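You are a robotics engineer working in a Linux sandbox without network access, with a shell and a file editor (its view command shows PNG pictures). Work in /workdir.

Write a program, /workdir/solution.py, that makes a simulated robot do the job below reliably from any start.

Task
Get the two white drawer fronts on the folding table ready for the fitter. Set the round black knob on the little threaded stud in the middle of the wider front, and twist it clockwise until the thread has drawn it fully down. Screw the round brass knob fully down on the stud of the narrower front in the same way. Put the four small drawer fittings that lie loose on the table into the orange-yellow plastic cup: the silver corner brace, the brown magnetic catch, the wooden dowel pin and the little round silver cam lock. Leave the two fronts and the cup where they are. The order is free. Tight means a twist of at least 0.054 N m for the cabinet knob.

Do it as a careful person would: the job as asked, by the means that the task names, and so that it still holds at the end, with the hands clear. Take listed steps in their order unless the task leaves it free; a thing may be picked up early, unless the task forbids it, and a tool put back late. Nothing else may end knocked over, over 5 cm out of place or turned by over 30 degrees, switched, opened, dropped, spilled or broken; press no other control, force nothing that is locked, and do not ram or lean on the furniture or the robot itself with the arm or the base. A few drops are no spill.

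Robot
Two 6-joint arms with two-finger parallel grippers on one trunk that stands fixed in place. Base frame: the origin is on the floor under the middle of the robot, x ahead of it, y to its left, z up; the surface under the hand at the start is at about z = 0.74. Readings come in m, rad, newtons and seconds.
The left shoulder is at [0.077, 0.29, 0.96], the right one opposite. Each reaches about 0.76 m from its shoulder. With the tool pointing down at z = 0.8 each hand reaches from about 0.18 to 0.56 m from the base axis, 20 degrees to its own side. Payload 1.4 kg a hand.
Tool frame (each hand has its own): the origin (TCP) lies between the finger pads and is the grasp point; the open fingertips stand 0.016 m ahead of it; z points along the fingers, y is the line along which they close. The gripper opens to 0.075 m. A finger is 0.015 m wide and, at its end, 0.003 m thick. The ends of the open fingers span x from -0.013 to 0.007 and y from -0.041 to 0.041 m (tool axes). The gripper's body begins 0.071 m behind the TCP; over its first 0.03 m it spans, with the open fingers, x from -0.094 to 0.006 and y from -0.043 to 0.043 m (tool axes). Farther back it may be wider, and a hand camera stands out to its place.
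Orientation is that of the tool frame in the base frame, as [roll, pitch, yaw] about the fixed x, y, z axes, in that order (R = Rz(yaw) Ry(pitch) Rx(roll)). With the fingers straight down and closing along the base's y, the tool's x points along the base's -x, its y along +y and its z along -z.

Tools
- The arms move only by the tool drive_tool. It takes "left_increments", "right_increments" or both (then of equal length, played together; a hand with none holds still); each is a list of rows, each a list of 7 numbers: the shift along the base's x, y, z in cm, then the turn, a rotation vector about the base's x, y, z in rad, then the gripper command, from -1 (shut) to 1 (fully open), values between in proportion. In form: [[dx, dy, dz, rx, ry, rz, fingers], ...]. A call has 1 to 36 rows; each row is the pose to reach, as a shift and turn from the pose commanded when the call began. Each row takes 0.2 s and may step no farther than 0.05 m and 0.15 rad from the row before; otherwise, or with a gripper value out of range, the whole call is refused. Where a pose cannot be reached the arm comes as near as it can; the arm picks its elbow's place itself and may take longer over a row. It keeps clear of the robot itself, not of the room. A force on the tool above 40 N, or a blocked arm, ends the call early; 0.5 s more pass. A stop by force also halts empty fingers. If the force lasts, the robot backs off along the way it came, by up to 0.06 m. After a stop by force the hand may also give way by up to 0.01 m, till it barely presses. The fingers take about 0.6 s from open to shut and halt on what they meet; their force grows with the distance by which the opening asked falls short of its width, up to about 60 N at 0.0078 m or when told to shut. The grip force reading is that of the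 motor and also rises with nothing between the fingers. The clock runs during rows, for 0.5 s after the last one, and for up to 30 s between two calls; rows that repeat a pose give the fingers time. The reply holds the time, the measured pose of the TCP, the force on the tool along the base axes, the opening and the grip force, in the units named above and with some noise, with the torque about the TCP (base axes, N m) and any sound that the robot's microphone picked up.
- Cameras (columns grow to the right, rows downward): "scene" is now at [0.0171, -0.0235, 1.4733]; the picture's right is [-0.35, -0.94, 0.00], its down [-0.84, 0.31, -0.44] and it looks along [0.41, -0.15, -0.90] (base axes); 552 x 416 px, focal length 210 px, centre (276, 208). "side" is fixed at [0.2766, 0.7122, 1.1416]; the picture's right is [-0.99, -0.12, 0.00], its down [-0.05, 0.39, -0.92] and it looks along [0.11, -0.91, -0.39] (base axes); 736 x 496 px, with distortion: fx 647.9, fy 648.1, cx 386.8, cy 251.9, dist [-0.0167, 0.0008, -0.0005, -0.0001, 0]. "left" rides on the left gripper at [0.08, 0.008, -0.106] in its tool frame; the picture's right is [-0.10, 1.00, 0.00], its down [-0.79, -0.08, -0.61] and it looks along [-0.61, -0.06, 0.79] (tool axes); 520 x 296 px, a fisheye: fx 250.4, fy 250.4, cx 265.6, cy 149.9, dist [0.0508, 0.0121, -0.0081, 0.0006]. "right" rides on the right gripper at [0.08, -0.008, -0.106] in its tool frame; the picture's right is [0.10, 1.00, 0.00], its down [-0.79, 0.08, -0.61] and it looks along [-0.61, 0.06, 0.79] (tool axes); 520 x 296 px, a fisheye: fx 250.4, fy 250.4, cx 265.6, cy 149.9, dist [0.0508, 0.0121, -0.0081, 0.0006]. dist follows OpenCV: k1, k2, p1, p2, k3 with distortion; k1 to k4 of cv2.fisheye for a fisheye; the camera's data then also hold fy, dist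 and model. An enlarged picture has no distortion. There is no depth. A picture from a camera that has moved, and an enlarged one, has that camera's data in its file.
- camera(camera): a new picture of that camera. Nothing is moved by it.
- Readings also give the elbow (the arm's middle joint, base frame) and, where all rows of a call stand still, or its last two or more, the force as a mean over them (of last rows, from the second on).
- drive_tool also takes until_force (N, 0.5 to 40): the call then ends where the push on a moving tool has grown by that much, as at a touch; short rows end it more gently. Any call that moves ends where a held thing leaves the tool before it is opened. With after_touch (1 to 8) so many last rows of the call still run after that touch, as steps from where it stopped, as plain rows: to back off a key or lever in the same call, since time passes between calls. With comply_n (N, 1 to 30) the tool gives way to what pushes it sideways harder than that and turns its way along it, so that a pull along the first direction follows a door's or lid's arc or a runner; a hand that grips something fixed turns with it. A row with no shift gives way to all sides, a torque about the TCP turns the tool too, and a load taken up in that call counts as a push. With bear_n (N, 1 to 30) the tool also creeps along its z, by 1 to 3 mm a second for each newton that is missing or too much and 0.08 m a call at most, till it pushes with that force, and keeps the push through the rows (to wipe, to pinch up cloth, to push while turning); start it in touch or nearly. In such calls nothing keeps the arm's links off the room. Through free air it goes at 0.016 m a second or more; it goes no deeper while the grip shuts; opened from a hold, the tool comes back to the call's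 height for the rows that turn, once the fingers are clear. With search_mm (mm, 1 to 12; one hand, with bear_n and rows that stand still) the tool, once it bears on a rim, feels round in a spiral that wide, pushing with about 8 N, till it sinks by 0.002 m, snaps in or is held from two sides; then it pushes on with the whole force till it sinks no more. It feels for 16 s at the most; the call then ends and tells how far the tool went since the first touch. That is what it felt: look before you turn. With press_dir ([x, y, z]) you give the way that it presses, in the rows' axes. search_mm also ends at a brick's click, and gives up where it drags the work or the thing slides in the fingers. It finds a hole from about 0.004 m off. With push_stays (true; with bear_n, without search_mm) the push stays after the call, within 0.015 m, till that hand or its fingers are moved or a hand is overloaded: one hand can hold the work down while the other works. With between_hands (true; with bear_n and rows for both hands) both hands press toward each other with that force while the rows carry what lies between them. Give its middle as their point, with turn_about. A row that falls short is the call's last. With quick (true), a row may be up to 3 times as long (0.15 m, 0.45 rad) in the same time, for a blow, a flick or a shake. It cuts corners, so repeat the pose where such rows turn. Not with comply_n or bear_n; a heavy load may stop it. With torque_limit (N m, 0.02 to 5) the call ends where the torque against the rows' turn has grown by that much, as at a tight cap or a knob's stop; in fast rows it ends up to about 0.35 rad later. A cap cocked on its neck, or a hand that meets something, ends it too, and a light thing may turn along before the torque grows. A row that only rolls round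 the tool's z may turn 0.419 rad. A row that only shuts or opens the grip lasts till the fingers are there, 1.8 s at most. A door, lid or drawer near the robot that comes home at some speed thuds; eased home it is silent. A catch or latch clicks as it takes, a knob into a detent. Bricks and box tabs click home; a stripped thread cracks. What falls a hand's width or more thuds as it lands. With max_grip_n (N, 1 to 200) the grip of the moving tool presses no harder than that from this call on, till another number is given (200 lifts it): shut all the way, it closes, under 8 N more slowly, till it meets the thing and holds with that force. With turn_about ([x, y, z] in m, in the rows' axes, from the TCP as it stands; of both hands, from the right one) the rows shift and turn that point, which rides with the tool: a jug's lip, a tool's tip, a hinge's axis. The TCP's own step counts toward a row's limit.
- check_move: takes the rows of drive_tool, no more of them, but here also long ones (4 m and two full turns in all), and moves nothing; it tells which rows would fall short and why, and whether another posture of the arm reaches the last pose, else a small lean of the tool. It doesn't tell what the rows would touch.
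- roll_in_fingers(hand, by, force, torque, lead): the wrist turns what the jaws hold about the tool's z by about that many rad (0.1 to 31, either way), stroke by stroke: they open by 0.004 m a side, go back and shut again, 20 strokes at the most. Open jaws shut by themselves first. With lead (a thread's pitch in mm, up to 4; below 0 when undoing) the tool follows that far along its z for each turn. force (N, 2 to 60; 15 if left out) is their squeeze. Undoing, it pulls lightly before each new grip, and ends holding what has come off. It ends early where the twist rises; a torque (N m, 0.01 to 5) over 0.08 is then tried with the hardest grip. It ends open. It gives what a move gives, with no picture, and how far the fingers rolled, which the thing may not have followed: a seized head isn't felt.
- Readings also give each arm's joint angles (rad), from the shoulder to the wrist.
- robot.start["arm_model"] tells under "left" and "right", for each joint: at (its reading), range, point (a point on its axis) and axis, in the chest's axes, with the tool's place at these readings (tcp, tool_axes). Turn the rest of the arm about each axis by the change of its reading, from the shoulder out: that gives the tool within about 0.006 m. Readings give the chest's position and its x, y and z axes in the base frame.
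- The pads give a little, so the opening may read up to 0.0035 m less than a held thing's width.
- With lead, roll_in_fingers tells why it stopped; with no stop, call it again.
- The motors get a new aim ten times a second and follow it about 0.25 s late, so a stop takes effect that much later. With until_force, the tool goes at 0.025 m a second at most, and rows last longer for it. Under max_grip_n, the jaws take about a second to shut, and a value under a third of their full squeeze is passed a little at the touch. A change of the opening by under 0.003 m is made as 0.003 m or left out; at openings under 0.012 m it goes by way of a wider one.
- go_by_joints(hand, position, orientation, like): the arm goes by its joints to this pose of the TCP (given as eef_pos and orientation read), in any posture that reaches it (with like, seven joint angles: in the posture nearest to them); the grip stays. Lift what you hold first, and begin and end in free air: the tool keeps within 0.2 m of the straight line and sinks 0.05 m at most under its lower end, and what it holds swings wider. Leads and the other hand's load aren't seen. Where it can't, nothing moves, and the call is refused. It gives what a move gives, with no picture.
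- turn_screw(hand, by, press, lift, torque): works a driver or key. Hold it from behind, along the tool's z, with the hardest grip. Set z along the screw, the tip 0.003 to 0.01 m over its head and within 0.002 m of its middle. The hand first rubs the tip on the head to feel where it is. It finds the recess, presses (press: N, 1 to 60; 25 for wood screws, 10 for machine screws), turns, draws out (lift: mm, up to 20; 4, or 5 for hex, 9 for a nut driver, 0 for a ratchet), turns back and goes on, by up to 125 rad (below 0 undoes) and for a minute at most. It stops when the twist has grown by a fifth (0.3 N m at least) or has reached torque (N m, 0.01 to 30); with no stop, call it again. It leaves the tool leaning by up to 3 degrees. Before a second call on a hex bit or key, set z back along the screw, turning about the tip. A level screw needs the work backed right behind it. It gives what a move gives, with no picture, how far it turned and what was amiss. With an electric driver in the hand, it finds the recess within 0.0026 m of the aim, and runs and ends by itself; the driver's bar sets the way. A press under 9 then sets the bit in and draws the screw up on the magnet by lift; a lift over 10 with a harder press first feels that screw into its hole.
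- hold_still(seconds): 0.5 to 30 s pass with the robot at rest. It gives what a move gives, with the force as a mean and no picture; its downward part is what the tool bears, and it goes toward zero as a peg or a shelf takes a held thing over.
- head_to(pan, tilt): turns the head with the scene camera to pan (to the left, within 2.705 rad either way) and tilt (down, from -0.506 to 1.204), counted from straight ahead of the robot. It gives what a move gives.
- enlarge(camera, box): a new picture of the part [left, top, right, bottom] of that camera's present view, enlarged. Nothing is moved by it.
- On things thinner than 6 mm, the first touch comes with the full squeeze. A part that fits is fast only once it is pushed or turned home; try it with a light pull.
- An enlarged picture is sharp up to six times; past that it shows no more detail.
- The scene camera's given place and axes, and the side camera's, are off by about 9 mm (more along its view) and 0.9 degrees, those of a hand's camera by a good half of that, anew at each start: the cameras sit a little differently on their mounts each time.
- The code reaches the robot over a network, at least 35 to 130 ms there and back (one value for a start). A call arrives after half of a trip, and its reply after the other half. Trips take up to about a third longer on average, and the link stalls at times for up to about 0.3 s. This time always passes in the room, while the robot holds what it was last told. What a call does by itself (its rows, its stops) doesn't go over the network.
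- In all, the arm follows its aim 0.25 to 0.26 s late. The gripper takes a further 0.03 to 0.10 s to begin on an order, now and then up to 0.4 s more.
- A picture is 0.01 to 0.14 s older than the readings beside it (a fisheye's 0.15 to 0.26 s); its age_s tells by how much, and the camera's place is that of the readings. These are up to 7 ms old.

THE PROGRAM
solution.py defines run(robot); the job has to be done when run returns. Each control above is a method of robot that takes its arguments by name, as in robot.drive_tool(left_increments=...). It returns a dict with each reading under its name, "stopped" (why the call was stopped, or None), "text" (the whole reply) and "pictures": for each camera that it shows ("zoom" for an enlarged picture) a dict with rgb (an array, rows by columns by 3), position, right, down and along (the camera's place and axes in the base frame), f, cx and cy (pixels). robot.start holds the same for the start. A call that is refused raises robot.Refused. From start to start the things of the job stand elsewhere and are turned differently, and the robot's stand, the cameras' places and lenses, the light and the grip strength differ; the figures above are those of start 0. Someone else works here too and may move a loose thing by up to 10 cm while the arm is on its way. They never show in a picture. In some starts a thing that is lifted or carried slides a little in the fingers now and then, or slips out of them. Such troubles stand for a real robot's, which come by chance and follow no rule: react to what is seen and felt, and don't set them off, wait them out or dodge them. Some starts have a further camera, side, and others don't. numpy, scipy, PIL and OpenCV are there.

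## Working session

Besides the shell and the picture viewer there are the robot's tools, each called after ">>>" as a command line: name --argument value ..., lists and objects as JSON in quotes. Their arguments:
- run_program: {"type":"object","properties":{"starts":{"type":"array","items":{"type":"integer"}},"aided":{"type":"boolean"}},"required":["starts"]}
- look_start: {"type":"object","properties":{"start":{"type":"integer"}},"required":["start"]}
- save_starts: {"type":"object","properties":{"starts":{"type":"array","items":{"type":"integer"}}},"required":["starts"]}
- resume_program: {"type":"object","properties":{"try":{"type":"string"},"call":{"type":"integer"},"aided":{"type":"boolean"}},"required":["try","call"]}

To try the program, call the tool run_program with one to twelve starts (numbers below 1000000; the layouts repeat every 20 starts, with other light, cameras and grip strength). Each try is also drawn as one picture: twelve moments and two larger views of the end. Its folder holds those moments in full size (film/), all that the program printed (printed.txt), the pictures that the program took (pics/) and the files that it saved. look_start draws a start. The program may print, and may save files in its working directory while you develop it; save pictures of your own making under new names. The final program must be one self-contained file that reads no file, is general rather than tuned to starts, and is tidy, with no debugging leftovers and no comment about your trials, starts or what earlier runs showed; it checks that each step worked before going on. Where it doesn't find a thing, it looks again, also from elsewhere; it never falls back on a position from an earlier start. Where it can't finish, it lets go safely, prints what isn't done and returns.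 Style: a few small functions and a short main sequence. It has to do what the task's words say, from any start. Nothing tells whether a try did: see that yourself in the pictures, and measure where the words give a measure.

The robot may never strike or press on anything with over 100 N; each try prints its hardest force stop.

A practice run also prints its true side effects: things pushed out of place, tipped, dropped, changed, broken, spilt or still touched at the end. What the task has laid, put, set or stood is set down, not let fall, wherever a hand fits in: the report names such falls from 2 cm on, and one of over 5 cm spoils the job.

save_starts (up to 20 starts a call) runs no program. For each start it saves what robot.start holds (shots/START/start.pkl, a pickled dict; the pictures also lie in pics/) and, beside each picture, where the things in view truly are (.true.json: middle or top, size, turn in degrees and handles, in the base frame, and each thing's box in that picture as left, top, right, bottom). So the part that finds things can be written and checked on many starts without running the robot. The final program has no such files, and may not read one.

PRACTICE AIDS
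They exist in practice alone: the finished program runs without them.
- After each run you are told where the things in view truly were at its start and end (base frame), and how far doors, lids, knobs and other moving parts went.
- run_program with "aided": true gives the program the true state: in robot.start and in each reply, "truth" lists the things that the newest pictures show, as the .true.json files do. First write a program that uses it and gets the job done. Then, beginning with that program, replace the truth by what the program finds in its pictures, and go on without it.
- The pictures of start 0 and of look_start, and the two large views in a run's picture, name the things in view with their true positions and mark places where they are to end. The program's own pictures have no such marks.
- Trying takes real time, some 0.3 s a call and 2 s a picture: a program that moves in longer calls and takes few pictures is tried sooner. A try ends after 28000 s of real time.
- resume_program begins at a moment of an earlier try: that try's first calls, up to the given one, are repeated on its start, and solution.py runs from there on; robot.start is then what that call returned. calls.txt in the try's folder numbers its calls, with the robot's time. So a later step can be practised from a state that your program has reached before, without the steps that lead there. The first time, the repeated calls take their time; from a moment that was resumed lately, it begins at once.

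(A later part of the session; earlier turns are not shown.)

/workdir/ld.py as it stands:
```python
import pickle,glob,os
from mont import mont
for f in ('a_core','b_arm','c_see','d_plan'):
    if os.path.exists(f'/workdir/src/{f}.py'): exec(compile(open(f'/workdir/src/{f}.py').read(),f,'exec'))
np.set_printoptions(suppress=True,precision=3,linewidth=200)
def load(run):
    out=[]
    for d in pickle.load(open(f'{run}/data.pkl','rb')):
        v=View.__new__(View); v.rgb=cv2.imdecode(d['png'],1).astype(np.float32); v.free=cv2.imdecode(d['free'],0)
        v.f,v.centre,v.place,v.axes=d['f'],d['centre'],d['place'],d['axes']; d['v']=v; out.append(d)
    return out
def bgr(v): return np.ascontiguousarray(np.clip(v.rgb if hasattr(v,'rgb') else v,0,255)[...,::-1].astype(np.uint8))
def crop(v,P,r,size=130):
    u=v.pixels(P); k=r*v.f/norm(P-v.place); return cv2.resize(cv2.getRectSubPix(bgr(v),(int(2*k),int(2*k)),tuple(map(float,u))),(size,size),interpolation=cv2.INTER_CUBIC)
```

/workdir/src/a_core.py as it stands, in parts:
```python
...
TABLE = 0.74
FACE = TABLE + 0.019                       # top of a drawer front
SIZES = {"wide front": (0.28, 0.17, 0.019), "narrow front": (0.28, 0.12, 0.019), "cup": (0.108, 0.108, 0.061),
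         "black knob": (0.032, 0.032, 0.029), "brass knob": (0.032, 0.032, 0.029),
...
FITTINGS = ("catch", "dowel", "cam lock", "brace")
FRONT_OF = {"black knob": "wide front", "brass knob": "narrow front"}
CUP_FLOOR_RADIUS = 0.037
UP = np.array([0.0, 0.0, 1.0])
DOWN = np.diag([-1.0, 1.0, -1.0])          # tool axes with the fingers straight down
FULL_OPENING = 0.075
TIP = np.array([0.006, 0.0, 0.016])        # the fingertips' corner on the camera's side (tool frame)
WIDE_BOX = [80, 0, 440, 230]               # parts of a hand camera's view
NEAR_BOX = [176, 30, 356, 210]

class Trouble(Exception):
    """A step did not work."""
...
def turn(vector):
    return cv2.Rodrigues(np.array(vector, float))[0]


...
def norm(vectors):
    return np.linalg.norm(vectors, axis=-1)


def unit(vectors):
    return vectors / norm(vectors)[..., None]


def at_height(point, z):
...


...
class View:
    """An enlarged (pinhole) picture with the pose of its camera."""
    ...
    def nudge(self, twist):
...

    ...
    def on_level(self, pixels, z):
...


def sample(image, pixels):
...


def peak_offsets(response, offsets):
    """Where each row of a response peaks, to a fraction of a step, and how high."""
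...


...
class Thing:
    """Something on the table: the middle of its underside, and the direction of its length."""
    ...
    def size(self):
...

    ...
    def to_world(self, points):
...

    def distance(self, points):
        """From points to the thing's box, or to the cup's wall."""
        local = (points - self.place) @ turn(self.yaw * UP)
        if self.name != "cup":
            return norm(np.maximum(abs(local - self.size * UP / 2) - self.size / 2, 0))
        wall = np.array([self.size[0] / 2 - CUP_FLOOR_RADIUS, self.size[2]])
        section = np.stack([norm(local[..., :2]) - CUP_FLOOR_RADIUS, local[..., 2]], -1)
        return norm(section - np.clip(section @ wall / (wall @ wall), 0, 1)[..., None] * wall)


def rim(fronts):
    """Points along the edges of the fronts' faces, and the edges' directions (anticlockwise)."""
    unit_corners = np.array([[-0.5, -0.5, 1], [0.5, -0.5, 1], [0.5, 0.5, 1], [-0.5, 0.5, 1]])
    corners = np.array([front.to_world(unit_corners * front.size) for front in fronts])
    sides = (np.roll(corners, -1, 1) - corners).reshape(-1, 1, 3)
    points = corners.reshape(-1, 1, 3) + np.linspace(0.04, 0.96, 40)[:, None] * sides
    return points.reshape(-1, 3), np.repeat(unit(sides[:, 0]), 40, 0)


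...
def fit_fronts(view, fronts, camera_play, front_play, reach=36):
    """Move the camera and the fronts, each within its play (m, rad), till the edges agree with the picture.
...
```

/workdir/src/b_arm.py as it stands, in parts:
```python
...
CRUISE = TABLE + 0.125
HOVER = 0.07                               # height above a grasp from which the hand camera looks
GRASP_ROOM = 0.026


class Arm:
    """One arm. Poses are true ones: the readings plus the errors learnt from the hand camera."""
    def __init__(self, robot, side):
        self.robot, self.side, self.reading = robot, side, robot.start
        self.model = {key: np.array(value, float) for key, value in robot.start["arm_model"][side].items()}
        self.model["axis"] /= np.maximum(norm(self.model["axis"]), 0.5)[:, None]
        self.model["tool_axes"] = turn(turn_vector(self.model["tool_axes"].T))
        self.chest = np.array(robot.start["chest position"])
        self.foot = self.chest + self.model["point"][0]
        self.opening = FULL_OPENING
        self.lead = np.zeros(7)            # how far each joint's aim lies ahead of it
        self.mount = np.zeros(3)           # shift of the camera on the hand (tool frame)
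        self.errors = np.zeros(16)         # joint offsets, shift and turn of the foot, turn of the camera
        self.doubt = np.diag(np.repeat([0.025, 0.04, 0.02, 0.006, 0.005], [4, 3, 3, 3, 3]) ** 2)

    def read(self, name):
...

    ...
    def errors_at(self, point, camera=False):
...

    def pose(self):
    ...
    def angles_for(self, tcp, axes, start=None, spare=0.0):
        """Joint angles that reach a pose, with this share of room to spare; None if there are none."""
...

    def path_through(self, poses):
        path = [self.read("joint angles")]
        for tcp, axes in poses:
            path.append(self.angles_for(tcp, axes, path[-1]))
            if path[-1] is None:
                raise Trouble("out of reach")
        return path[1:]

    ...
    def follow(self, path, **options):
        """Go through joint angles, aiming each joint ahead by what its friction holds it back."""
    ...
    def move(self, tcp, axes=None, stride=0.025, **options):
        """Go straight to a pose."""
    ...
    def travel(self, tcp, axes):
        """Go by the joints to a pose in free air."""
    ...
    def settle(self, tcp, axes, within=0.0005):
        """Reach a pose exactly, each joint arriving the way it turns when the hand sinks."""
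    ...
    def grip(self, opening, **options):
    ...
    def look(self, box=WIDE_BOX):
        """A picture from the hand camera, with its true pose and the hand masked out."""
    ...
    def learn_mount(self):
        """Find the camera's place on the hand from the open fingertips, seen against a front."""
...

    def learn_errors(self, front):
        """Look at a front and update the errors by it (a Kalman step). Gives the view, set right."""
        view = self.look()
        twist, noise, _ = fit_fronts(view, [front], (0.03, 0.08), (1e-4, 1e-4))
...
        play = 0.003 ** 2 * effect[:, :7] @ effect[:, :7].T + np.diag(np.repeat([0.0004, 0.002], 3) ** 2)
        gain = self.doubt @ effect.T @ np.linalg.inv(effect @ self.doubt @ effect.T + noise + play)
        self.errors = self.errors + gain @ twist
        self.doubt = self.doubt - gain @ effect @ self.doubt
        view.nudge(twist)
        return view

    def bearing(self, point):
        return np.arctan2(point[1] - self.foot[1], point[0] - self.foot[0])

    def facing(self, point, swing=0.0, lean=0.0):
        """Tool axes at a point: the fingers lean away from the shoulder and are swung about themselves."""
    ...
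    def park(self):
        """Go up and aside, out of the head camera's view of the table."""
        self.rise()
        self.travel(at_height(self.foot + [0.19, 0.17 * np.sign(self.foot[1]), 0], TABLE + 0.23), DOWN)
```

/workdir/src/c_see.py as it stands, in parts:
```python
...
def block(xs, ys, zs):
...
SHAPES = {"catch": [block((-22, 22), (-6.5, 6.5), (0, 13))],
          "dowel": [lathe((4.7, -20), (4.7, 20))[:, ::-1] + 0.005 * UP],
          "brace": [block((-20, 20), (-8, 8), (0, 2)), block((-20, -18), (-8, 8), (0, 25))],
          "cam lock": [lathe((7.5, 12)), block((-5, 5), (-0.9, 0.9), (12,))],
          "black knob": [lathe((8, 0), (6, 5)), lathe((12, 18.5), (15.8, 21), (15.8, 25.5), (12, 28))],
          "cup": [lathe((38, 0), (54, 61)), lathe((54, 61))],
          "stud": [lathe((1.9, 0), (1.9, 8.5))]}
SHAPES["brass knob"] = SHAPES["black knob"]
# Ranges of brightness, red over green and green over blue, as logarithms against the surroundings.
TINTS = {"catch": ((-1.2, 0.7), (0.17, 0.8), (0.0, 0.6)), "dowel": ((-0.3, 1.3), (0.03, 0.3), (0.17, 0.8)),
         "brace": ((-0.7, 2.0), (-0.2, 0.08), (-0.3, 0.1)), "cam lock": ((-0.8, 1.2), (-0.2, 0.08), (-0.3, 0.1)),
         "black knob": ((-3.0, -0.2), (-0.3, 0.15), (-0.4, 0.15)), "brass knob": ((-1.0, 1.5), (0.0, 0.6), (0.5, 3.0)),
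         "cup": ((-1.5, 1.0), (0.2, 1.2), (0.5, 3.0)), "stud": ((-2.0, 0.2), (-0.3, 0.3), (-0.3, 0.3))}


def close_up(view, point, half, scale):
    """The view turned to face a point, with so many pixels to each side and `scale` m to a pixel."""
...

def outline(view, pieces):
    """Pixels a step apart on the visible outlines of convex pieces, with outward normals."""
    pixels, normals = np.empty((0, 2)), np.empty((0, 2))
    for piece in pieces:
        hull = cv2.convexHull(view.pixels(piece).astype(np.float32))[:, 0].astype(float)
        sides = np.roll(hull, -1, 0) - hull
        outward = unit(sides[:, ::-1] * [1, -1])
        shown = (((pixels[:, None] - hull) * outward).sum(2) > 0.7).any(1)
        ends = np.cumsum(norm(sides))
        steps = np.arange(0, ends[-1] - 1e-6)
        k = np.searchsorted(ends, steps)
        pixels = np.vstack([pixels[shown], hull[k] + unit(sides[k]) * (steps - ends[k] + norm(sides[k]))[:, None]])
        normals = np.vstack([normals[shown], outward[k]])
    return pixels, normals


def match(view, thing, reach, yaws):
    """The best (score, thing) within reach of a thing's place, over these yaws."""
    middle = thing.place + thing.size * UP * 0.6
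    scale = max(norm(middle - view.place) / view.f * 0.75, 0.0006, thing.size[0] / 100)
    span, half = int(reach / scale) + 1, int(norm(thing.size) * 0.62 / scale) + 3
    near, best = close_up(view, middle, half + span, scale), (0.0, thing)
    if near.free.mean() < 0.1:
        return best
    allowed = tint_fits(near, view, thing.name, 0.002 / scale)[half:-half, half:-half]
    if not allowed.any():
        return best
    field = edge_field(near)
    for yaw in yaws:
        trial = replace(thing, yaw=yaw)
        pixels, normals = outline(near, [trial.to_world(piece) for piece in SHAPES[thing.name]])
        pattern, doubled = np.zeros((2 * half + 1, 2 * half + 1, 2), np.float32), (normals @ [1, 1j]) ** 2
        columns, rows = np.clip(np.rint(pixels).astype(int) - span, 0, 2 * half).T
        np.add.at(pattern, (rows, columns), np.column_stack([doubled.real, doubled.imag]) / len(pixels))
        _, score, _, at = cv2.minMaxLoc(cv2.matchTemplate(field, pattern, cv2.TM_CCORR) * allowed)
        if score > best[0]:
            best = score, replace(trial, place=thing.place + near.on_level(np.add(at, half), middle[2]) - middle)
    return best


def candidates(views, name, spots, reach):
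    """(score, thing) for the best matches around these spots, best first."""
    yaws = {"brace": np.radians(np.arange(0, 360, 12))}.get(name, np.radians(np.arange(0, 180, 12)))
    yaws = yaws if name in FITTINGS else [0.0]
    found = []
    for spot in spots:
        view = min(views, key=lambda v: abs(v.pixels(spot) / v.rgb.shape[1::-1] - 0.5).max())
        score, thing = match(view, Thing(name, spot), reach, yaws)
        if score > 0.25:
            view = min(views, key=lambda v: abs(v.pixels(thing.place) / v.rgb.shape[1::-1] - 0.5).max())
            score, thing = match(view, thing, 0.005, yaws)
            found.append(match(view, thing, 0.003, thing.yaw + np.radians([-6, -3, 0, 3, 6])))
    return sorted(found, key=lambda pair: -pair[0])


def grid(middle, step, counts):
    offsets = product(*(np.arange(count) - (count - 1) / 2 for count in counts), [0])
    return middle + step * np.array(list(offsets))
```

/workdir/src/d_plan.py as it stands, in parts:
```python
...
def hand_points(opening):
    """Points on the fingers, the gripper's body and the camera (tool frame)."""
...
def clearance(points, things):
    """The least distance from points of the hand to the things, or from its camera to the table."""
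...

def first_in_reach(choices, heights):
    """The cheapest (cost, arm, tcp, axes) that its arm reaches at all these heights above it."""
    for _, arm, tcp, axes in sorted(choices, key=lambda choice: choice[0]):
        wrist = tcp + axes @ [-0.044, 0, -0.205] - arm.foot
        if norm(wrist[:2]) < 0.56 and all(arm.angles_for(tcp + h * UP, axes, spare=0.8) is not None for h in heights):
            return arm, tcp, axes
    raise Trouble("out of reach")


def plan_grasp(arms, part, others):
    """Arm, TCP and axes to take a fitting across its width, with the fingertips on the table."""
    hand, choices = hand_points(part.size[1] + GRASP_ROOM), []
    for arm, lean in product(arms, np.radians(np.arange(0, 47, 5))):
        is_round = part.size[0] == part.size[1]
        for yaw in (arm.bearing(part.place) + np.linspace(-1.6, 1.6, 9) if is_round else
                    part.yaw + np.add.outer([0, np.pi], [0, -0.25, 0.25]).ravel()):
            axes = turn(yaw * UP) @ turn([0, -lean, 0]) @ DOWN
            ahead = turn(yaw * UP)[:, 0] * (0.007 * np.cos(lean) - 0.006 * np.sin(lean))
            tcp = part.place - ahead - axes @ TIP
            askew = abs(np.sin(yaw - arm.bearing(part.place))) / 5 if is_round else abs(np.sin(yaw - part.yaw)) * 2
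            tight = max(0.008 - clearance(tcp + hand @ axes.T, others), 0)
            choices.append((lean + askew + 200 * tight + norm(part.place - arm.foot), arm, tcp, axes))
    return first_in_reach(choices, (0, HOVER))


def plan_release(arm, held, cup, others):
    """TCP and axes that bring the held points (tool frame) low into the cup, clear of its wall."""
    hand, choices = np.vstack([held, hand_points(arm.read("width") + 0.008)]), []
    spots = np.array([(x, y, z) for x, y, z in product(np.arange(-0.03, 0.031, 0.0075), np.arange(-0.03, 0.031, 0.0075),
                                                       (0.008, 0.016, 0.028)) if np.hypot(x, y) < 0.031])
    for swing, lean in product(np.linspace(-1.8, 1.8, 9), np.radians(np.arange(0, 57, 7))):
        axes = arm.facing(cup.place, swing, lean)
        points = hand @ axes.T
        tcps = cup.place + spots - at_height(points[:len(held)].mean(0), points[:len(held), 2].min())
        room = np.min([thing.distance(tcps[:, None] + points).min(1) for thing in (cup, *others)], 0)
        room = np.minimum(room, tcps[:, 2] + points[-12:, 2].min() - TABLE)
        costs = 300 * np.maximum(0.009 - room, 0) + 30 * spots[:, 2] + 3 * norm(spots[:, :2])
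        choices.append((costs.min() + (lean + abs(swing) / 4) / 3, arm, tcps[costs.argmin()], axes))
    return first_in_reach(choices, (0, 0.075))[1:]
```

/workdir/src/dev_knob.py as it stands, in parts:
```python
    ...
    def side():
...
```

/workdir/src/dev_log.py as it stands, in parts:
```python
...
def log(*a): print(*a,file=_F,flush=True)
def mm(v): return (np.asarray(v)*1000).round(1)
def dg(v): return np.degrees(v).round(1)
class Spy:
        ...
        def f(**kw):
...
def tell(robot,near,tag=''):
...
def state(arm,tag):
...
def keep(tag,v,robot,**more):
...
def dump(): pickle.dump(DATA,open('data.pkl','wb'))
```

View /tmp/m.png

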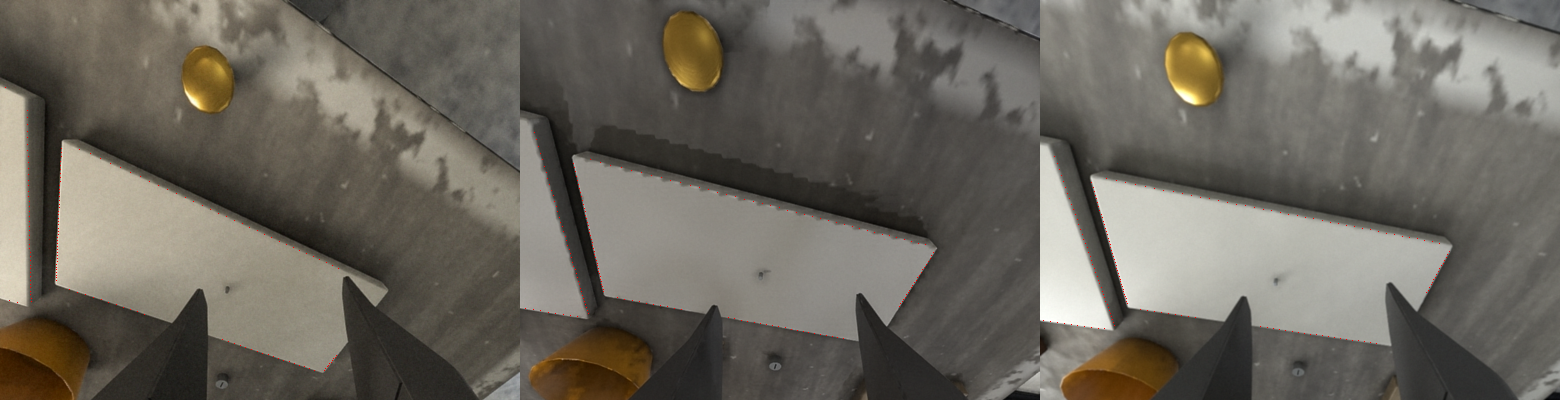

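```bash
cd /workdir
python3 - <<'E'
s=open('src/a_core.py').read()
s=s.replace("front.to_world(unit_corners * front.size)","front.to_world(unit_corners * (front.size - BEVELS))")
s=s.replace("CUP_FLOOR_RADIUS = 0.037","CUP_FLOOR_RADIUS = 0.037\nBEVELS = np.array([0.0018, 0.0018, 0.0003])  # by how much a front's flat face is smaller than the front")
s=s.replace("NEAR_BOX = [176, 30, 356, 210]","LOOK_BOX = [156, 0, 376, 200]\nNEAR_BOX = [186, 50, 346, 210]")
open('src/a_core.py','w').write(s)

s=open('src/c_see.py').read()
s=s.replace('block((-20, 20), (-8, 8), (0, 2)), block((-20, -18), (-8, 8), (0, 25))','block((-20, 20), (-8, 8), (0, 3)), block((-20, -17), (-8, 8), (0, 24))')
s=s.replace('''SHAPES["brass knob"] = SHAPES["black knob"]
''','''SHAPES["brass knob"] = SHAPES["black knob"]
SHAPES.update({name: [block((-0.5, 0.5), (-0.5, 0.5), (1,)) * SIZES[name] * 1000] for name in FRONT_OF.values()})
''')
s=s.replace('''"stud": ((-2.0, 0.2), (-0.3, 0.3), (-0.3, 0.3))}
''','''"stud": ((-2.0, 0.5), (-0.3, 0.3), (-0.3, 0.3))}
TINTS.update({name: ((0.1, 3.0), (-0.2, 0.2), (-0.25, 0.25)) for name in FRONT_OF.values()})
''')
a=s.index('def outline'); b=s.index('def match')
s=s[:a]+'''def outline(view, pieces):
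    """Pixels a step apart on the visible outlines of convex pieces, their outward normals and their pieces."""
    rows = np.empty((0, 5))
    for number, piece in enumerate(pieces):
        hull = cv2.convexHull(view.pixels(piece).astype(np.float32))[:, 0].astype(float)
        sides = np.roll(hull, -1, 0) - hull
        outward = unit(sides[:, ::-1] * [1, -1])
        shown = (((rows[:, None, :2] - hull) * outward).sum(2) > 0.7).any(1)
        ends = np.cumsum(norm(sides))
        steps = np.arange(0, ends[-1] - 1e-6)
        k = np.searchsorted(ends, steps)
        pixels = hull[k] + unit(sides[k]) * (steps - ends[k] + norm(sides[k]))[:, None]
        rows = np.vstack([rows[shown], np.column_stack([pixels, outward[k], np.full(len(k), number)])])
    return rows[:, :2], rows[:, 2:4], rows[:, 4].astype(int)


'''+s[b:]
s=s.replace("pixels, normals = outline(near,","pixels, normals, _ = outline(near,")
s=s.replace("0.0006, thing.size[0] / 100)","norm(thing.size) / 100)")
a=s.index('def candidates')
s=s[:a]+'''def candidates(views, name, spots, reach):
    """(score, thing) for the best matches around these spots, best first."""
    step = 4 if name in FRONT_OF.values() else 12 if name in FITTINGS else 360
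    yaws = np.radians(np.arange(0, 360 if name == "brace" else 180, step))

    def view_of(place):
        return min(views, key=lambda view: abs(view.pixels(place) / view.rgb.shape[1::-1] - 0.5).max())

    found = []
    for spot in spots:
        score, thing = match(view_of(spot), Thing(name, spot), reach, yaws)
        if score > 0.25:
            score, thing = match(view_of(thing.place), thing, reach / 8, yaws)
            finer = thing.yaw + np.radians(np.linspace(-step / 2, step / 2, 5) if step < 360 else [0])
            found.append(match(view_of(thing.place), thing, reach / 12, finer))
    return sorted(found, key=lambda pair: -pair[0])


def grid(middle, step, counts):
    offsets = product(*(np.arange(count) - (count - 1) / 2 for count in counts), [0])
    return middle + step * np.array(list(offsets))


def spot(view, thing, reach=0.02, least=0.45):
    """The thing as a hand camera sees it, near where it is expected."""
    found = candidates([view], thing.name, grid(thing.place, 1.5 * reach, (3, 3)), reach)
    log('   spot', thing.name, [(round(s, 2), mm(t.place - thing.place)[:2], dg(t.yaw)) for s, t in found[:1]])  #dev
    if not found or found[0][0] < least:
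        raise Trouble(f"the {thing.name} is not where it was")
    return found[0][1]


def fit_round(view, thing, axes, play):
    """Place and axes of a knob or the cup, fitted to its outline within a play (three shifts, two tilts).

    Both show less blue than what lies behind them."""
    shape = SHAPES[thing.name][:1] if thing.name == "cup" else SHAPES[thing.name]
    pivot = thing.size * UP * 0.8
    middle, play = thing.place + axes @ pivot, np.array(play)
    near = close_up(view, middle, 110, thing.size[0] / 140)

    def posed(change):
        turned = axes @ turn([change[3], change[4], 0])
        return middle + axes @ change[:3] - turned @ pivot, turned

    def pieces(change):
        place, turned = posed(change)
        return [piece @ turned.T + place for piece in shape]

    def misfit(change):
        extents = np.array([(near.pixels(piece) @ normals.T).max(0) for piece in pieces(change)])
        gaps = extents[owners, np.arange(len(owners))] - (pixels * normals).sum(1) - shifts
        return np.append(gaps[seen] / 2, change / play)

    change = np.zeros(5)
    for reach in (14, 8, 5, 3):
        pixels, normals, owners = outline(near, pieces(change))
        offsets = np.arange(-reach - 3, reach + 3.1, 0.5)
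        lines = pixels[:, None] + offsets[:, None] * normals[:, None]
        blue = sample(near.rgb[..., 2], lines)
        free = ndimage.minimum_filter1d(sample(near.free, lines), 9, axis=1) > 0.99
        rise = ndimage.gaussian_filter1d(np.sqrt(np.maximum(blue, 0) + 10), 2, axis=1, order=1) * free
        shifts, heights = peak_offsets(rise[:, 5:-5], offsets[5:-5])
        seen = (heights > 0.04) & free[:, len(offsets) // 2]
        fit = least_squares(misfit, change, loss="cauchy", f_scale=reach / 6, x_scale=play, xtol=1e-4)
        change = fit.x
    share = (abs(fit.fun[:-5]) < 1).sum() / max(free[:, len(offsets) // 2].sum(), 100)
    log('   round', thing.name, mm(change[:3]), dg(change[3:]), round(share, 2))  #dev
    if share < 0.5:
        raise Trouble(f"the {thing.name} does not look as it should")
    return posed(change)


def survey(robot, names, pan=0.0):
    """Find the fronts, the cup and the named loose things with the head camera."""
    def enlarged(middle, half):
        middle = np.clip(middle, half, np.array(whole.rgb.shape[1::-1]) - half)
        box = [int(v) for v in (*(middle - half), *(middle + half))]
        return View(robot.enlarge(camera="scene", box=box)["pictures"]["zoom"])

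    robot.head_to(pan=pan, tilt=1.05)
    whole = View(robot.start["pictures"]["scene"])
    view = enlarged(whole.centre, np.array([138, 104]))
    middle = view.on_level(view.centre, TABLE)
    fronts = [candidates([view], name, grid(middle, 0.16, (3, 5)), 0.09)[:1] for name in FRONT_OF.values()]
    log('fronts', [(round(s, 2), t.place, dg(t.yaw)) for f in fronts for s, t in f])  #dev
    keep('wide', view, robot)  #dev
    if not all(found and found[0][0] > 0.45 for found in fronts):
        raise Trouble("the fronts are not in sight")
    twist, _, fronts = fit_fronts(view, [found[0][1] for found in fronts], (0.007, 0.012), (0.02, 0.05), 8)
    middle = (fronts[0].place + fronts[1].place) / 2 + [0.04, 0, 0]
    centre = (view.pixels(middle) - view.centre) * whole.f / view.f + whole.centre
    tiles = [enlarged(centre + offset, np.array([70, 53])) for offset in product((-57, 57), (-40, 40))]
    for tile in tiles:
        tile.nudge(twist)
        keep('tile', tile, robot)  #dev
    things = {front.name: front for front in fronts}
    for name in sorted(["cup", *names], key=list(SIZES).index):
        for score, thing in candidates(tiles, name, grid(middle, 0.09, (7, 9)), 0.05):
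            if score > 0.5 and not any(thing.overlaps(other) for other in things.values()):
                things[name] = thing
                log('  found', name, round(score, 2), mm(thing.place[:2]), dg(thing.yaw))  #dev
                break
    return things


'''
open('src/c_see.py','w').write(s)

s=open('src/a_core.py').read()
s=s.replace('''    def distance(self, points):''','''    def overlaps(self, other):
        if other.name == "cup":
            return norm((self.place - other.place)[:2]) < CUP_FLOOR_RADIUS + 0.005
        return other.distance(self.place) < 0.003

    def distance(self, points):''')
s=s.replace('''"catch": (0.044, 0.016, 0.013), "brace": (0.04, 0.016, 0.025),
         "dowel": (0.04, 0.009, 0.01), "cam lock": (0.015, 0.015, 0.012), "stud": (0.004, 0.004, 0.0085)}''','''"catch": (0.044, 0.016, 0.013), "dowel": (0.04, 0.0095, 0.01), "cam lock": (0.015, 0.015, 0.012),
         "brace": (0.04, 0.016, 0.024), "stud": (0.004, 0.004, 0.0085)}''')
open('src/a_core.py','w').write(s)

s=open('src/b_arm.py').read()
a=s.index('    def learn_errors'); b=s.index('    def bearing')
s=s[:a]+'''    def learn_errors(self, front, front_play=(0.001, 0.004), reach=36):
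        """Look at a front and update the errors by it (a Kalman step). Gives the front as seen."""
        view = self.look()
        keep('calib', view, self.robot, q=self.read('joint angles'), front=(front.name, front.place, front.yaw))  #dev
        twist, noise, (front,) = fit_fronts(view, [front], (0.03, 0.08), front_play, reach)
        effect = self.errors_at(view.place, camera=True)
        play = 0.003 ** 2 * effect[:, :7] @ effect[:, :7].T + np.diag(np.repeat([0.0004, 0.002], 3) ** 2)
        gain = self.doubt @ effect.T @ np.linalg.inv(effect @ self.doubt @ effect.T + noise + play)
        self.errors = self.errors + gain @ twist
        self.doubt = self.doubt - gain @ effect @ self.doubt
        rest = twist - effect @ gain @ twist
        log('   learn', mm(twist[:3]), dg(twist[3:]), 'rest', mm(rest[:3]), dg(rest[3:]))  #dev
        return Thing(front.name, view.place + (front.place - view.place - rest[:3]) @ turn(rest[3:]),
                     front.yaw - rest[5])

'''+s[b:]
s=s.replace("        self.opening = FULL_OPENING\n","        self.opening = FULL_OPENING\n        self.calibrated = False\n")
open('src/b_arm.py','w').write(s)

s=open('src/d_plan.py').read()
a=s.index('def first_in_reach')
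s=s[:a]+'''def first_in_reach(choices, heights):
    """The cheapest (cost, arm, tcp, axes) that its arm reaches at all these heights above it."""
    for _, arm, tcp, axes in sorted(choices, key=lambda choice: choice[0]):
        if all(arm.span(tcp + h * UP, axes) < LONGEST_SPAN + 0.005
               and arm.angles_for(tcp + h * UP, axes, spare=0.6) is not None for h in heights):
            return arm, tcp, axes
    raise Trouble("out of reach")


def plan_grasp(arms, part, things):
    """Arm, TCP and axes to take a fitting across its width, with the fingertips on the table."""
    hand, choices = hand_points(part.size[1] + GRASP_ROOM), []
    others = [thing for thing in things.values() if thing.name != part.name]
    target = part.to_world(np.array([-0.012 if part.name == "brace" else 0, 0, 0]))
    for arm, lean in product(arms, np.radians(np.arange(0, 51, 5))):
        is_round = part.size[0] == part.size[1]
        far = 2 * norm(part.place - arm.foot) + 10 * max(norm((things["cup"].place - arm.foot)[:2]) - 0.62, 0)
        for yaw in (arm.bearing(part.place) + np.linspace(-1.6, 1.6, 9) if is_round else
                    part.yaw + np.add.outer([0, np.pi], [0, -0.25, 0.25]).ravel()):
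            axes = turn(yaw * UP) @ turn([0, -lean, 0]) @ DOWN
            ahead = turn(yaw * UP)[:, 0] * (0.007 * np.cos(lean) - 0.006 * np.sin(lean))
            tcp = target - ahead - axes @ TIP
            askew = abs(np.sin(yaw - arm.bearing(part.place))) / 5 if is_round else abs(np.sin(yaw - part.yaw)) * 2
            tight = max(0.01 - clearance(tcp + hand @ axes.T, others), 0)
            choices.append((lean + askew + 200 * tight + far, arm, tcp, axes))
    return first_in_reach(choices, (0, HOVER))


def plan_release(arm, held, cup, fronts):
    """TCP and axes that bring the held points (tool frame) low into the cup, clear of its wall."""
    hand, choices = np.vstack([held, hand_points(arm.read("width") + 0.01)]), []
    spots = np.vstack([grid(np.array([0, 0, z]), 0.007, (9, 9)) for z in (0.006, 0.012, 0.017, 0.028)])
    spots = spots[norm(spots[:, :2]) < 0.03]
    for swing, lean in product(np.linspace(-0.9, 0.9, 7), np.radians(np.arange(16, 61, 4))):
        axes = arm.facing(cup.place, swing, lean)
        points = hand @ axes.T
        tcps = cup.place + spots - at_height(points[:len(held)].mean(0), points[:len(held), 2].min())
        near = np.maximum(arm.span(tcps, axes), arm.span(tcps + CUP_ENTRY * UP, axes)) < LONGEST_SPAN
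        if near.any():
            tcps, lifts = tcps[near], spots[near, 2]
            room = np.min([thing.distance(tcps[:, None] + points).min(1) for thing in (cup, *fronts)], 0)
            room = np.minimum(room, tcps[:, 2] + points[-12:, 2].min() - TABLE)
            costs = 300 * np.maximum(0.008 - room, 0) + 20 * lifts + (lifts > 0.02) + 3 * norm(spots[near, :2])
            choices.append((costs.min() + (lean + abs(swing) / 2) / 3, arm, tcps[costs.argmin()], axes))
    return first_in_reach(choices, (0, CUP_ENTRY))[1:]


def swing_range(arm, stud):
    """The widest range of swings, from high to low, that the upright hand can go through on a stud."""
    swings = np.linspace(1.8, -1.8, 19)
    free = [arm.angles_for(stud + 0.04 * UP, arm.facing(stud, swing), spare=1) is not None for swing in swings]
    runs, count = ndimage.label(free)
    if not count:
        return 0.0, 0.0
    return swings[runs == np.bincount(runs)[1:].argmax() + 1][[0, -1]]


'''
open('src/d_plan.py','w').write(s)
s=open('src/b_arm.py').read()
s=s.replace('''    def path_through''','''    def span(self, tcp, axes):
        """From the shoulder to the wrist's first joint, for a hand that leans in the arm's plane."""
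        wrist = tcp + axes @ [-0.044, 0, -0.2405] - self.foot
        lean = np.arccos(min(-axes[2, 2], 1))
        return np.hypot(norm(wrist[..., :2]) - 0.02 - 0.04 * np.cos(lean), wrist[..., 2] - 0.041 - 0.04 * np.sin(lean))

    def path_through''')
s=s.replace("GRASP_ROOM = 0.026","GRASP_ROOM = 0.026\nCUP_ENTRY = 0.07\nLONGEST_SPAN = 0.508")
open('src/b_arm.py','w').write(s)
E
cat > src/e_job.py <<'E'
# ---------------------------------------------------------------- the steps

def calibrate(arm, things):
    """Learn the camera's mount and the arm's errors over the nearer front."""
    front = min((things[name] for name in FRONT_OF.values()), key=lambda f: norm(f.place - arm.foot))
    middle = at_height(front.place, FACE)
    short = middle + 0.14 * at_height(arm.foot - middle, 0)
    arm.grip(FULL_OPENING)
    arm.travel(short + 0.16 * UP, arm.facing(middle, 0, 0.25))
    doubt = arm.doubt
    arm.learn_errors(front)
    across = front.yaw + np.pi / 2 + np.pi * np.round((arm.bearing(middle) - front.yaw) / np.pi - 0.5)
    axes = turn(across * UP) @ DOWN
    arm.move(middle - axes @ [-0.04, 0, 0.055], axes)
    arm.learn_mount()
    log('mount', arm.side, mm(arm.mount))  #dev
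    arm.doubt = doubt
    for height, swing, lean in ((0.11, 0.8, 0), (0.11, -0.8, 0), (0.16, 0, 0.45), (0.1, 0, 0)):
        arm.travel(short + height * UP, arm.facing(middle, swing, lean))
        arm.learn_errors(front, reach=24)
    arm.calibrated = True


def touch_down(arm, tcp, axes, deepest):
    """Sink to a pose and on till the hand is held up. Gives how far above the pose that is, or None."""
    for depth in np.arange(0.001, deepest, 0.003):
        arm.move(tcp - depth * UP, axes, stride=0.002)
        height = arm.pose()[0][2] - tcp[2]
        state(arm, f'  down {mm(depth)} {mm(height)}')  #dev
        if height > 0.0017 - depth:
            return height
    return None


def check_held(arm, thing):
    if not -0.005 < arm.read("width") - thing.size[1] < 0.005:
        raise Trouble(f"the {thing.name} is not in the fingers")


def pick_fitting(arm, part, things):
    """Take a fitting off the table. Gives its corners in the tool frame."""
    arm.grip(part.size[1] + GRASP_ROOM)
    for height, go in ((HOVER, arm.travel), (0.03, arm.move)):
        _, tcp, axes = plan_grasp([arm], part, things)
        go(tcp + height * UP, axes)
        view = arm.look(LOOK_BOX)
        keep(part.name, view, arm.robot)  #dev
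        part = spot(view, part)
    _, tcp, axes = plan_grasp([arm], part, things)
    arm.settle(tcp + 0.016 * UP, axes, within=0.0015)
    height = touch_down(arm, tcp, axes, 0.014)
    if height is None or height > 0.011:
        raise Trouble("the fingertips did not meet the table")
    sight = part.place + part.size * UP / 2 - view.place
    shift = sight * height / sight[2]
    log('  touch', mm(height), 'lean', dg(np.arccos(-axes[2, 2])), 'off', mm(tcp + shift - arm.pose()[0]))  #dev
    if norm(tcp + shift - arm.pose()[0]) > 0.003:
        arm.move(tcp + shift + 0.008 * UP, axes)
        touch_down(arm, tcp + shift, axes, 0.008)
    arm.grip(0, max_grip_n=25)
    state(arm, '  gripped')  #dev
    check_held(arm, part)
    corners = part.to_world(np.array(list(product((-0.5, 0.5), (-0.5, 0.5), (0, 1)))) * part.size)
    return (corners - tcp) @ axes


def put_in_cup(arms, name, things):
    part, cup, fronts = things[name], things["cup"], [things[front] for front in FRONT_OF.values()]
    arm = ready(arms, plan_grasp(arms, part, things)[0], things)
    held = pick_fitting(arm, part, things)
    arm.rise()
    check_held(arm, part)
    tcp, axes = plan_release(arm, held, cup, fronts)
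    arm.travel(at_height(tcp + 0.06 * unit(arm.foot - tcp), CRUISE + 0.01), axes)
    view = arm.look()
    keep('cup', view, arm.robot)  #dev
    place, _ = fit_round(view, spot(view, cup, 0.03, 0.35), np.eye(3), (0.01, 0.01, 0.006, 0.01, 0.01))
    tcp, axes = plan_release(arm, held, Thing("cup", place), fronts)
    log('  release lean', dg(np.arccos(-axes[2, 2])), 'low', mm((tcp + held @ axes.T)[:, 2].min() - place[2]), 'cup', mm(place))  #dev
    if arm.move(tcp + CUP_ENTRY * UP, axes) or arm.move(tcp + 0.045 * UP, axes):
        raise Trouble(arm.reading["stopped"])
    check_held(arm, part)
    arm.move(tcp, axes, stride=0.005, until_force=5)
    state(arm, f'  in cup {mm(arm.pose()[0] - tcp)}')  #dev
    arm.look(); tell(arm.robot, place, '  ')  #dev
    if arm.pose()[0][2] > tcp[2] + 0.02:
        raise Trouble("the hand does not get into the cup")
    arm.grip(part.size[1] + 0.012)
    arm.move(tcp + CUP_ENTRY * UP, axes)
    arm.rise()


def pick_knob(arm, knob):
    """Take a standing knob by its head, on the tool's axis."""
    axes = arm.facing(knob.place)
    arm.grip(0.06)
    arm.travel(at_height(knob.place, CRUISE - 0.02), axes)
    knob = spot(arm.look(LOOK_BOX), knob)
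    arm.move(knob.place + 0.06 * UP, axes)
    for height in (0.045, KNOB_GRIP):
        arm.settle(knob.place + height * UP, axes)
        view = arm.look(NEAR_BOX)
        keep(knob.name, view, arm.robot)  #dev
        knob.place = fit_round(view, spot(view, knob, 0.006), np.eye(3), (0.005, 0.005, 0.003, 0.008, 0.008))[0]
    if norm(knob.place + KNOB_GRIP * UP - arm.pose()[0]) > 0.001:
        arm.settle(knob.place + KNOB_GRIP * UP, axes)
    arm.grip(0, max_grip_n=25)
    check_held(arm, knob)
    arm.move(at_height(knob.place, FACE + 0.075), axes)
    check_held(arm, knob)


def knob_in_hand(arm, view, name):
    """The foot and the axes of the held knob, in the tool frame."""
    tcp, axes = arm.pose()
    knob = Thing(name, tcp + axes @ [0, 0, KNOB_GRIP])
    knob.place = spot(view, knob, 0.005, 0.3).place
    foot, upright = fit_round(view, knob, axes @ DOWN, (0.004, 0.002, 0.004, 0.015, 0.1))
    return (foot - tcp) @ axes, axes.T @ upright


def twist(arm, stud, angle, sink=0.0, step=0.07, **options):
    """Turn the hand about the stud, clockwise if the angle is above 0. Gives how far it has turned."""
    tcp, axes = arm.pose()
    shares = np.linspace(0, 1, int(abs(angle) / step) + 2)[1:]
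    turns = [turn(-share * angle * UP) for share in shares]
    before = arm.read("joint angles")
    arm.follow(arm.path_through([(stud + t @ (tcp - stud) - share * sink * UP, t @ axes)
                                 for share, t in zip(shares, turns)]), **options)
    return np.arctan2(*(axes.T @ arm.pose()[1])[[1, 0], 0])


def set_on_stud(arm, name, front, swings):
    """Stand the held knob on the stud and turn it till the thread holds. Gives the stud's place."""
    stud = at_height(front.place, FACE)
    axes = arm.facing(stud, swings[0] - 0.1)
    arm.travel(stud + 0.075 * UP, axes)
    stud = at_height(arm.learn_errors(front, (0.02, 0.1)).place, FACE)
    arm.settle(stud + 0.062 * UP, axes)
    view = arm.look(NEAR_BOX)
    keep('stud', view, arm.robot, pose=arm.pose())  #dev
    tell(arm.robot, stud, f'  stud {mm(stud)}')  #dev
    stud = spot(view, Thing("stud", stud), 0.003, 0.3).place
    foot, upright = knob_in_hand(arm, view, name)
    log('  in hand', mm(foot), dg(upright[:2, 2]), 'tcp', mm(arm.pose()[0]))  #dev
    axes = turn(np.cross(axes @ upright[:, 2], UP)) @ axes
    tcp = stud + STUD_HEIGHT * UP - axes @ foot
    arm.settle(tcp + 0.005 * UP, axes, within=0.0004)
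    arm.look(NEAR_BOX); tell(arm.robot, stud, '  over')  #dev
    height = touch_down(arm, tcp, axes, 0.008)
    arm.look(NEAR_BOX); tell(arm.robot, stud, '  on')  #dev
    if height is None:
        raise Trouble("the knob missed the stud")
    arm.move(arm.pose()[0] - 0.004 * UP)
    arm.look(NEAR_BOX); tell(arm.robot, stud, '  pressed'); state(arm, '  pressed')  #dev
    angle = min(swings[0] - 0.1 - swings[1], 3.0)
    twist(arm, stud, angle, angle * LEAD)
    arm.look(NEAR_BOX); tell(arm.robot, stud, '  turned'); state(arm, '  turned')  #dev
    arm.move(arm.pose()[0] + 0.006 * UP)
    state(arm, '  eased')  #dev
    arm.move(arm.pose()[0] + 0.005 * UP)
    arm.look(NEAR_BOX); tell(arm.robot, stud, '  pulled'); state(arm, '  pulled')  #dev
    arm.move(arm.pose()[0] - 0.005 * UP)
    return stud


def run_down(arm, name, front, stud, swings):
    """Turn the knob stroke by stroke till it is seated and tight."""
    arm.grip(0.052)
    for _ in range(20):
        tcp, axes = arm.pose()
        swing = np.arctan2(*(arm.facing(stud).T @ axes)[[1, 0], 0]) * -1
        twist(arm, at_height(tcp, FACE), swing - swings[0], step=0.12)
        axes = arm.facing(stud, swings[0])
        arm.settle(stud + (KNOB_GRIP + 0.003) * UP, axes, within=0.001)
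        front = arm.learn_errors(front, (0.01, 0.1), 16)
        view = arm.look(NEAR_BOX)
        keep('onstud', view, arm.robot, pose=arm.pose())  #dev
        foot, _ = fit_round(view, spot(view, Thing(name, stud + 0.003 * UP), 0.006), np.eye(3),
                            (0.005, 0.005, 0.004, 0.005, 0.005))
        gap = foot[2] - front.place[2] - front.size[2]
        tell(arm.robot, stud, f'  gap {mm(gap)} foot {mm(foot)} front {mm(front.place)} {dg(front.yaw)}')  #dev
        stud = at_height(foot, FACE)
        arm.settle(foot + KNOB_GRIP * UP, axes, within=0.0007)
        arm.grip(0, max_grip_n=25)
        state(arm, '  regrip')  #dev
        for i in range(int((swings[0] - swings[1]) / 0.4)):
            turned = twist(arm, stud, 0.4, 0.4 * LEAD, step=0.05, torque_limit=0.08)
            state(arm, f'    tw {turned:.2f}')  #dev
            if arm.reading["stopped"]:
                break
        stopped = arm.reading["stopped"]
        arm.grip(0.052)
        if stopped:
            arm.look(NEAR_BOX); tell(arm.robot, stud, '  stopped')  #dev
            if gap < 0.0035:
                return
    raise Trouble("the knob does not get tight")


def screw_on(arms, name, things):
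    knob, front = things[name], things[FRONT_OF[name]]
    stud = at_height(front.place, FACE)
    arm = ready(arms, min(arms, key=lambda a: max(norm(knob.place - a.foot), norm(stud - a.foot))), things)
    swings = swing_range(arm, stud)
    log('  swings', swings)  #dev
    pick_knob(arm, knob)
    stud = set_on_stud(arm, name, front, swings)
    run_down(arm, name, front, stud, swings)
    arm.rise()


def ready(arms, arm, things):
    """Get the other arm out of the way, and this one calibrated."""
    for other in arms:
        if other is not arm:
            other.park()
    if not arm.calibrated:
        calibrate(arm, things)
    return arm


def run(robot):
    robot = Spy(robot); t0 = time.time()  #dev
    arms = [Arm(robot, "left"), Arm(robot, "right")]
    to_do = ["dowel", "cam lock", "catch", "brace", "black knob", "brass knob"]
    for attempt in range(3):
        for arm in arms:
            arm.park()
        things = survey(robot, to_do)
        try:
            for name in [name for name in to_do if name in things]:
                log('==', name, robot.n, round(time.time() - t0))  #dev
                (put_in_cup if name in FITTINGS else screw_on)(arms, name, things)
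                to_do.remove(name)
                del things[name]
        except Trouble as trouble:
            print(name, trouble)
            log('TROUBLE', name, trouble, robot.n)  #dev
            for arm in arms:
                arm.grip(0.05)
        finally:  #dev
            dump()  #dev
        if not to_do:
            break
    for arm in arms:
        arm.park()
    print("left to do:", to_do)
E
sed -i 's/^LONGEST_SPAN = 0.508/LONGEST_SPAN = 0.508\nKNOB_GRIP = 0.03                           # the TCP above the foot of a held knob\nSTUD_HEIGHT = 0.008\nLEAD = 0.004 \/ (2 * np.pi)                 # the thread draws the knob down by this for each radian/' src/b_arm.py
python3 - <<'E'
s=open('/workdir/src/b_arm.py').read()
s=s.replace('''        self.rise()
        self.travel(at_height(self.foot + [0.19, 0.17 * np.sign(self.foot[1]), 0], TABLE + 0.23), DOWN)''','''        rest = at_height(self.foot + [0.19, 0.17 * np.sign(self.foot[1]), 0], TABLE + 0.23)
        if norm(self.pose()[0] - rest) > 0.03:
            self.rise()
            self.travel(rest, DOWN)''')
open('/workdir/src/b_arm.py','w').write(s)
E
cat > mk.sh <<'E'
#!/bin/bash
# mk.sh [final | extra.py]
cd /workdir/src
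if [ "$1" = final ]; then cat a_core.py b_arm.py c_see.py d_plan.py e_job.py | grep -v '#dev$' > ../solution.py
else cat a_core.py b_arm.py c_see.py d_plan.py dev_log.py e_job.py $1 > ../solution.py; fi
python3 -m py_compile ../solution.py && wc -l ../solution.py
E
chmod +x mk.sh; ./mk.sh
sed -i 's/^np.set_printoptions/def log(*a): pass\ndef keep(*a,**k): pass\ndef mm(v): return (np.asarray(v)*1000).round(1)\ndef dg(v): return np.degrees(v).round(1)\nnp.set_printoptions/' ld.py
cat > t_plan.py <<'E'
from ld import *
import time,types
r=types.SimpleNamespace(start=pickle.load(open('shots/0/start.pkl','rb'))); arms=[Arm(r,'left'),Arm(r,'right')]
P={'wide front':(.41,-.16),'narrow front':(.4,.14),'cup':(.56,-.01),'catch':(.54,-.13),'brace':(.54,-.2),'dowel':(.53,.11),'cam lock':(.53,.18),'black knob':(.27,-.1),'brass knob':(.27,.08)}
for off in ((0.05,0.05),(.1,.05),(.05,-.1)):
  W={n:Thing(n,at_height(np.add(p,off),TABLE),np.pi/2*('front' in n)) for n,p in P.items()}
  print(swing_range(arms[1],at_height(W['wide front'].place,FACE)),swing_range(arms[0],at_height(W['narrow front'].place,FACE)))
  for n in FITTINGS:
    t=time.time(); oth=[x for k,x in W.items() if k!=n]
    arm,tcp,A=plan_grasp(arms,W[n],W); c=clearance(tcp+hand_points(W[n].size[1]+GRASP_ROOM)@A.T,oth); t1=time.time()-t
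    held=(W[n].to_world(np.array(list(product((-.5,.5),(-.5,.5),(0,1))))*W[n].size)-tcp)@A
    arm.reading=dict(arm.reading); arm.reading[arm.side+'_width']=W[n].size[1]
    p,B=plan_release(arm,held,W['cup'],[W['wide front'],W['narrow front']]); pts=p+np.vstack([held,hand_points(W[n].size[1]+.008)])@B.T
    print(off,n,arm.side,'lean',round(np.degrees(np.arccos(-A[2,2]))),'clr',round(c*1000),'| lean',round(np.degrees(np.arccos(-B[2,2]))),'j3,j6',arm.angles_for(p,B)[[3,6]].round(2),'low',round((pts[:8,2].min()-TABLE)*1000),'clr',round(clearance(pts,[W['cup'],W['wide front'],W['narrow front']])*1000),round(time.time()-t,1))
E
python3 t_plan.py; python3 - <<'E'
import ld
from ld import *
for run in sorted(glob.glob('runs/006*')):
    D=load(run); W={n:Thing(n,*p) for n,p in D[0]['W'].items()}; v=D[0]['v']
    s=str([[(round(s,2),dg(t.yaw).item()) for s,t in candidates([v],n,grid(v.on_level(v.centre,TABLE),.16,(3,5)),.09)[:1]] for n in FRONT_OF.values()])
    for d in D:
        n=d['tag']
        if n=='cup' or 'knob' in n and d['v'].f>650:
            try: s+=f" {n[:3]} {mm(fit_round(d['v'],spot(d['v'],W[n],.03 if n=='cup' else .01,.35),np.eye(3),(.01,.01,.006,.01,.01))[0]-W[n].place)}"
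            except Trouble as e: s+=' FAIL'
    print(s)
E
```

```text
981 ../solution.py
[ 1.8 -1.8] [ 1.8 -1.8]
(0.05, 0.05) catch right lean 25 clr 28 | lean 44 j3,j6 [0.84 0.  ] low 17 clr 9 2.6
(0.05, 0.05) dowel left lean 15 clr 33 | lean 32 j3,j6 [ 0.76 -0.  ] low 6 clr 11 3.2
(0.05, 0.05) cam lock left lean 15 clr 38 | lean 32 j3,j6 [0.71 0.  ] low 6 clr 10 3.4
(0.05, 0.05) brace right lean 15 clr 21 | lean 40 j3,j6 [0.7 0.3] low 17 clr 7 2.7
[1.8 0.8] [ 1.8 -1.8]
(0.1, 0.05) catch right lean 35 clr 23 | lean 52 j3,j6 [0.65 0.88] low 6 clr 1 1.8
(0.1, 0.05) dowel left lean 30 clr 35 | lean 44 j3,j6 [ 0.69 -0.01] low 17 clr 9 2.4
(0.1, 0.05) cam lock left lean 25 clr 39 | lean 48 j3,j6 [ 0.78 -0.  ] low 17 clr 9 2.3
(0.1, 0.05) brace right lean 30 clr 16 | lean 52 j3,j6 [ 0.94 -0.88] low 6 clr 1 1.4
[ 1.8 -1.8] [ 1.8 -1.8]
(0.05, -0.1) catch right lean 15 clr 30 | lean 28 j3,j6 [ 0.95 -0.  ] low 6 clr 10 2.5
(0.05, -0.1) dowel right lean 35 clr 23 | lean 28 j3,j6 [ 0.95 -0.  ] low 6 clr 12 2.5
(0.05, -0.1) cam lock right lean 40 clr 11 | lean 28 j3,j6 [ 0.95 -0.  ] low 6 clr 10 2.5
(0.05, -0.1) brace right lean 10 clr 22 | lean 24 j3,j6 [0.77 0.29] low 6 clr 8 2.5
[[(0.89, 90.0)], [(0.89, 89.0)]] cup [ 1.8 -1.2  7.8] bra [-0.6 -2.5 -1.8] cup [-1.1  0.4  9.5] bla [ 0.   2.8 -0.1]
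[[(0.86, 90.0)], [(0.91, 90.0)]] cup [ 5.8 -2.5  8.8] bra [-4.2 -0.3 -0.8] cup [ 1.9 -0.7  9. ] bla [-0.7  2.9  0.2]
[[(0.84, 90.0)], [(0.94, 90.0)]] cup [ 1.9 -1.8  7.9] bra [ 0.8 -6.   0. ] cup [13.4  7.5 -1.8] bla [ 4.5  6.7 -4.3]
[[(0.93, 90.0)], [(0.9, 89.0)]] cup [-0.8  1.1 12. ] bra [-0.7 -4.4 -1.2] cup [-3.  -4.9 11.8] bla [ 3.9  7.7 -1.9]
[[(0.89, 90.0)], [(0.9, 90.0)]] cup [3.6 0.9 9. ] bra [ 1.1 -2.9  2.7] cup [-2.3  0.5  8. ] bla [ 0.5  0.9 -2.1]
[[(0.89, 91.0)], [(0.89, 90.0)]] cup [ 1.4 -2.1 10.2] bra [-1.3 -4.7 -0.9] cup [ 0.2 -1.2  7.1] bla [ 4.5  6.9 -2.6]
```

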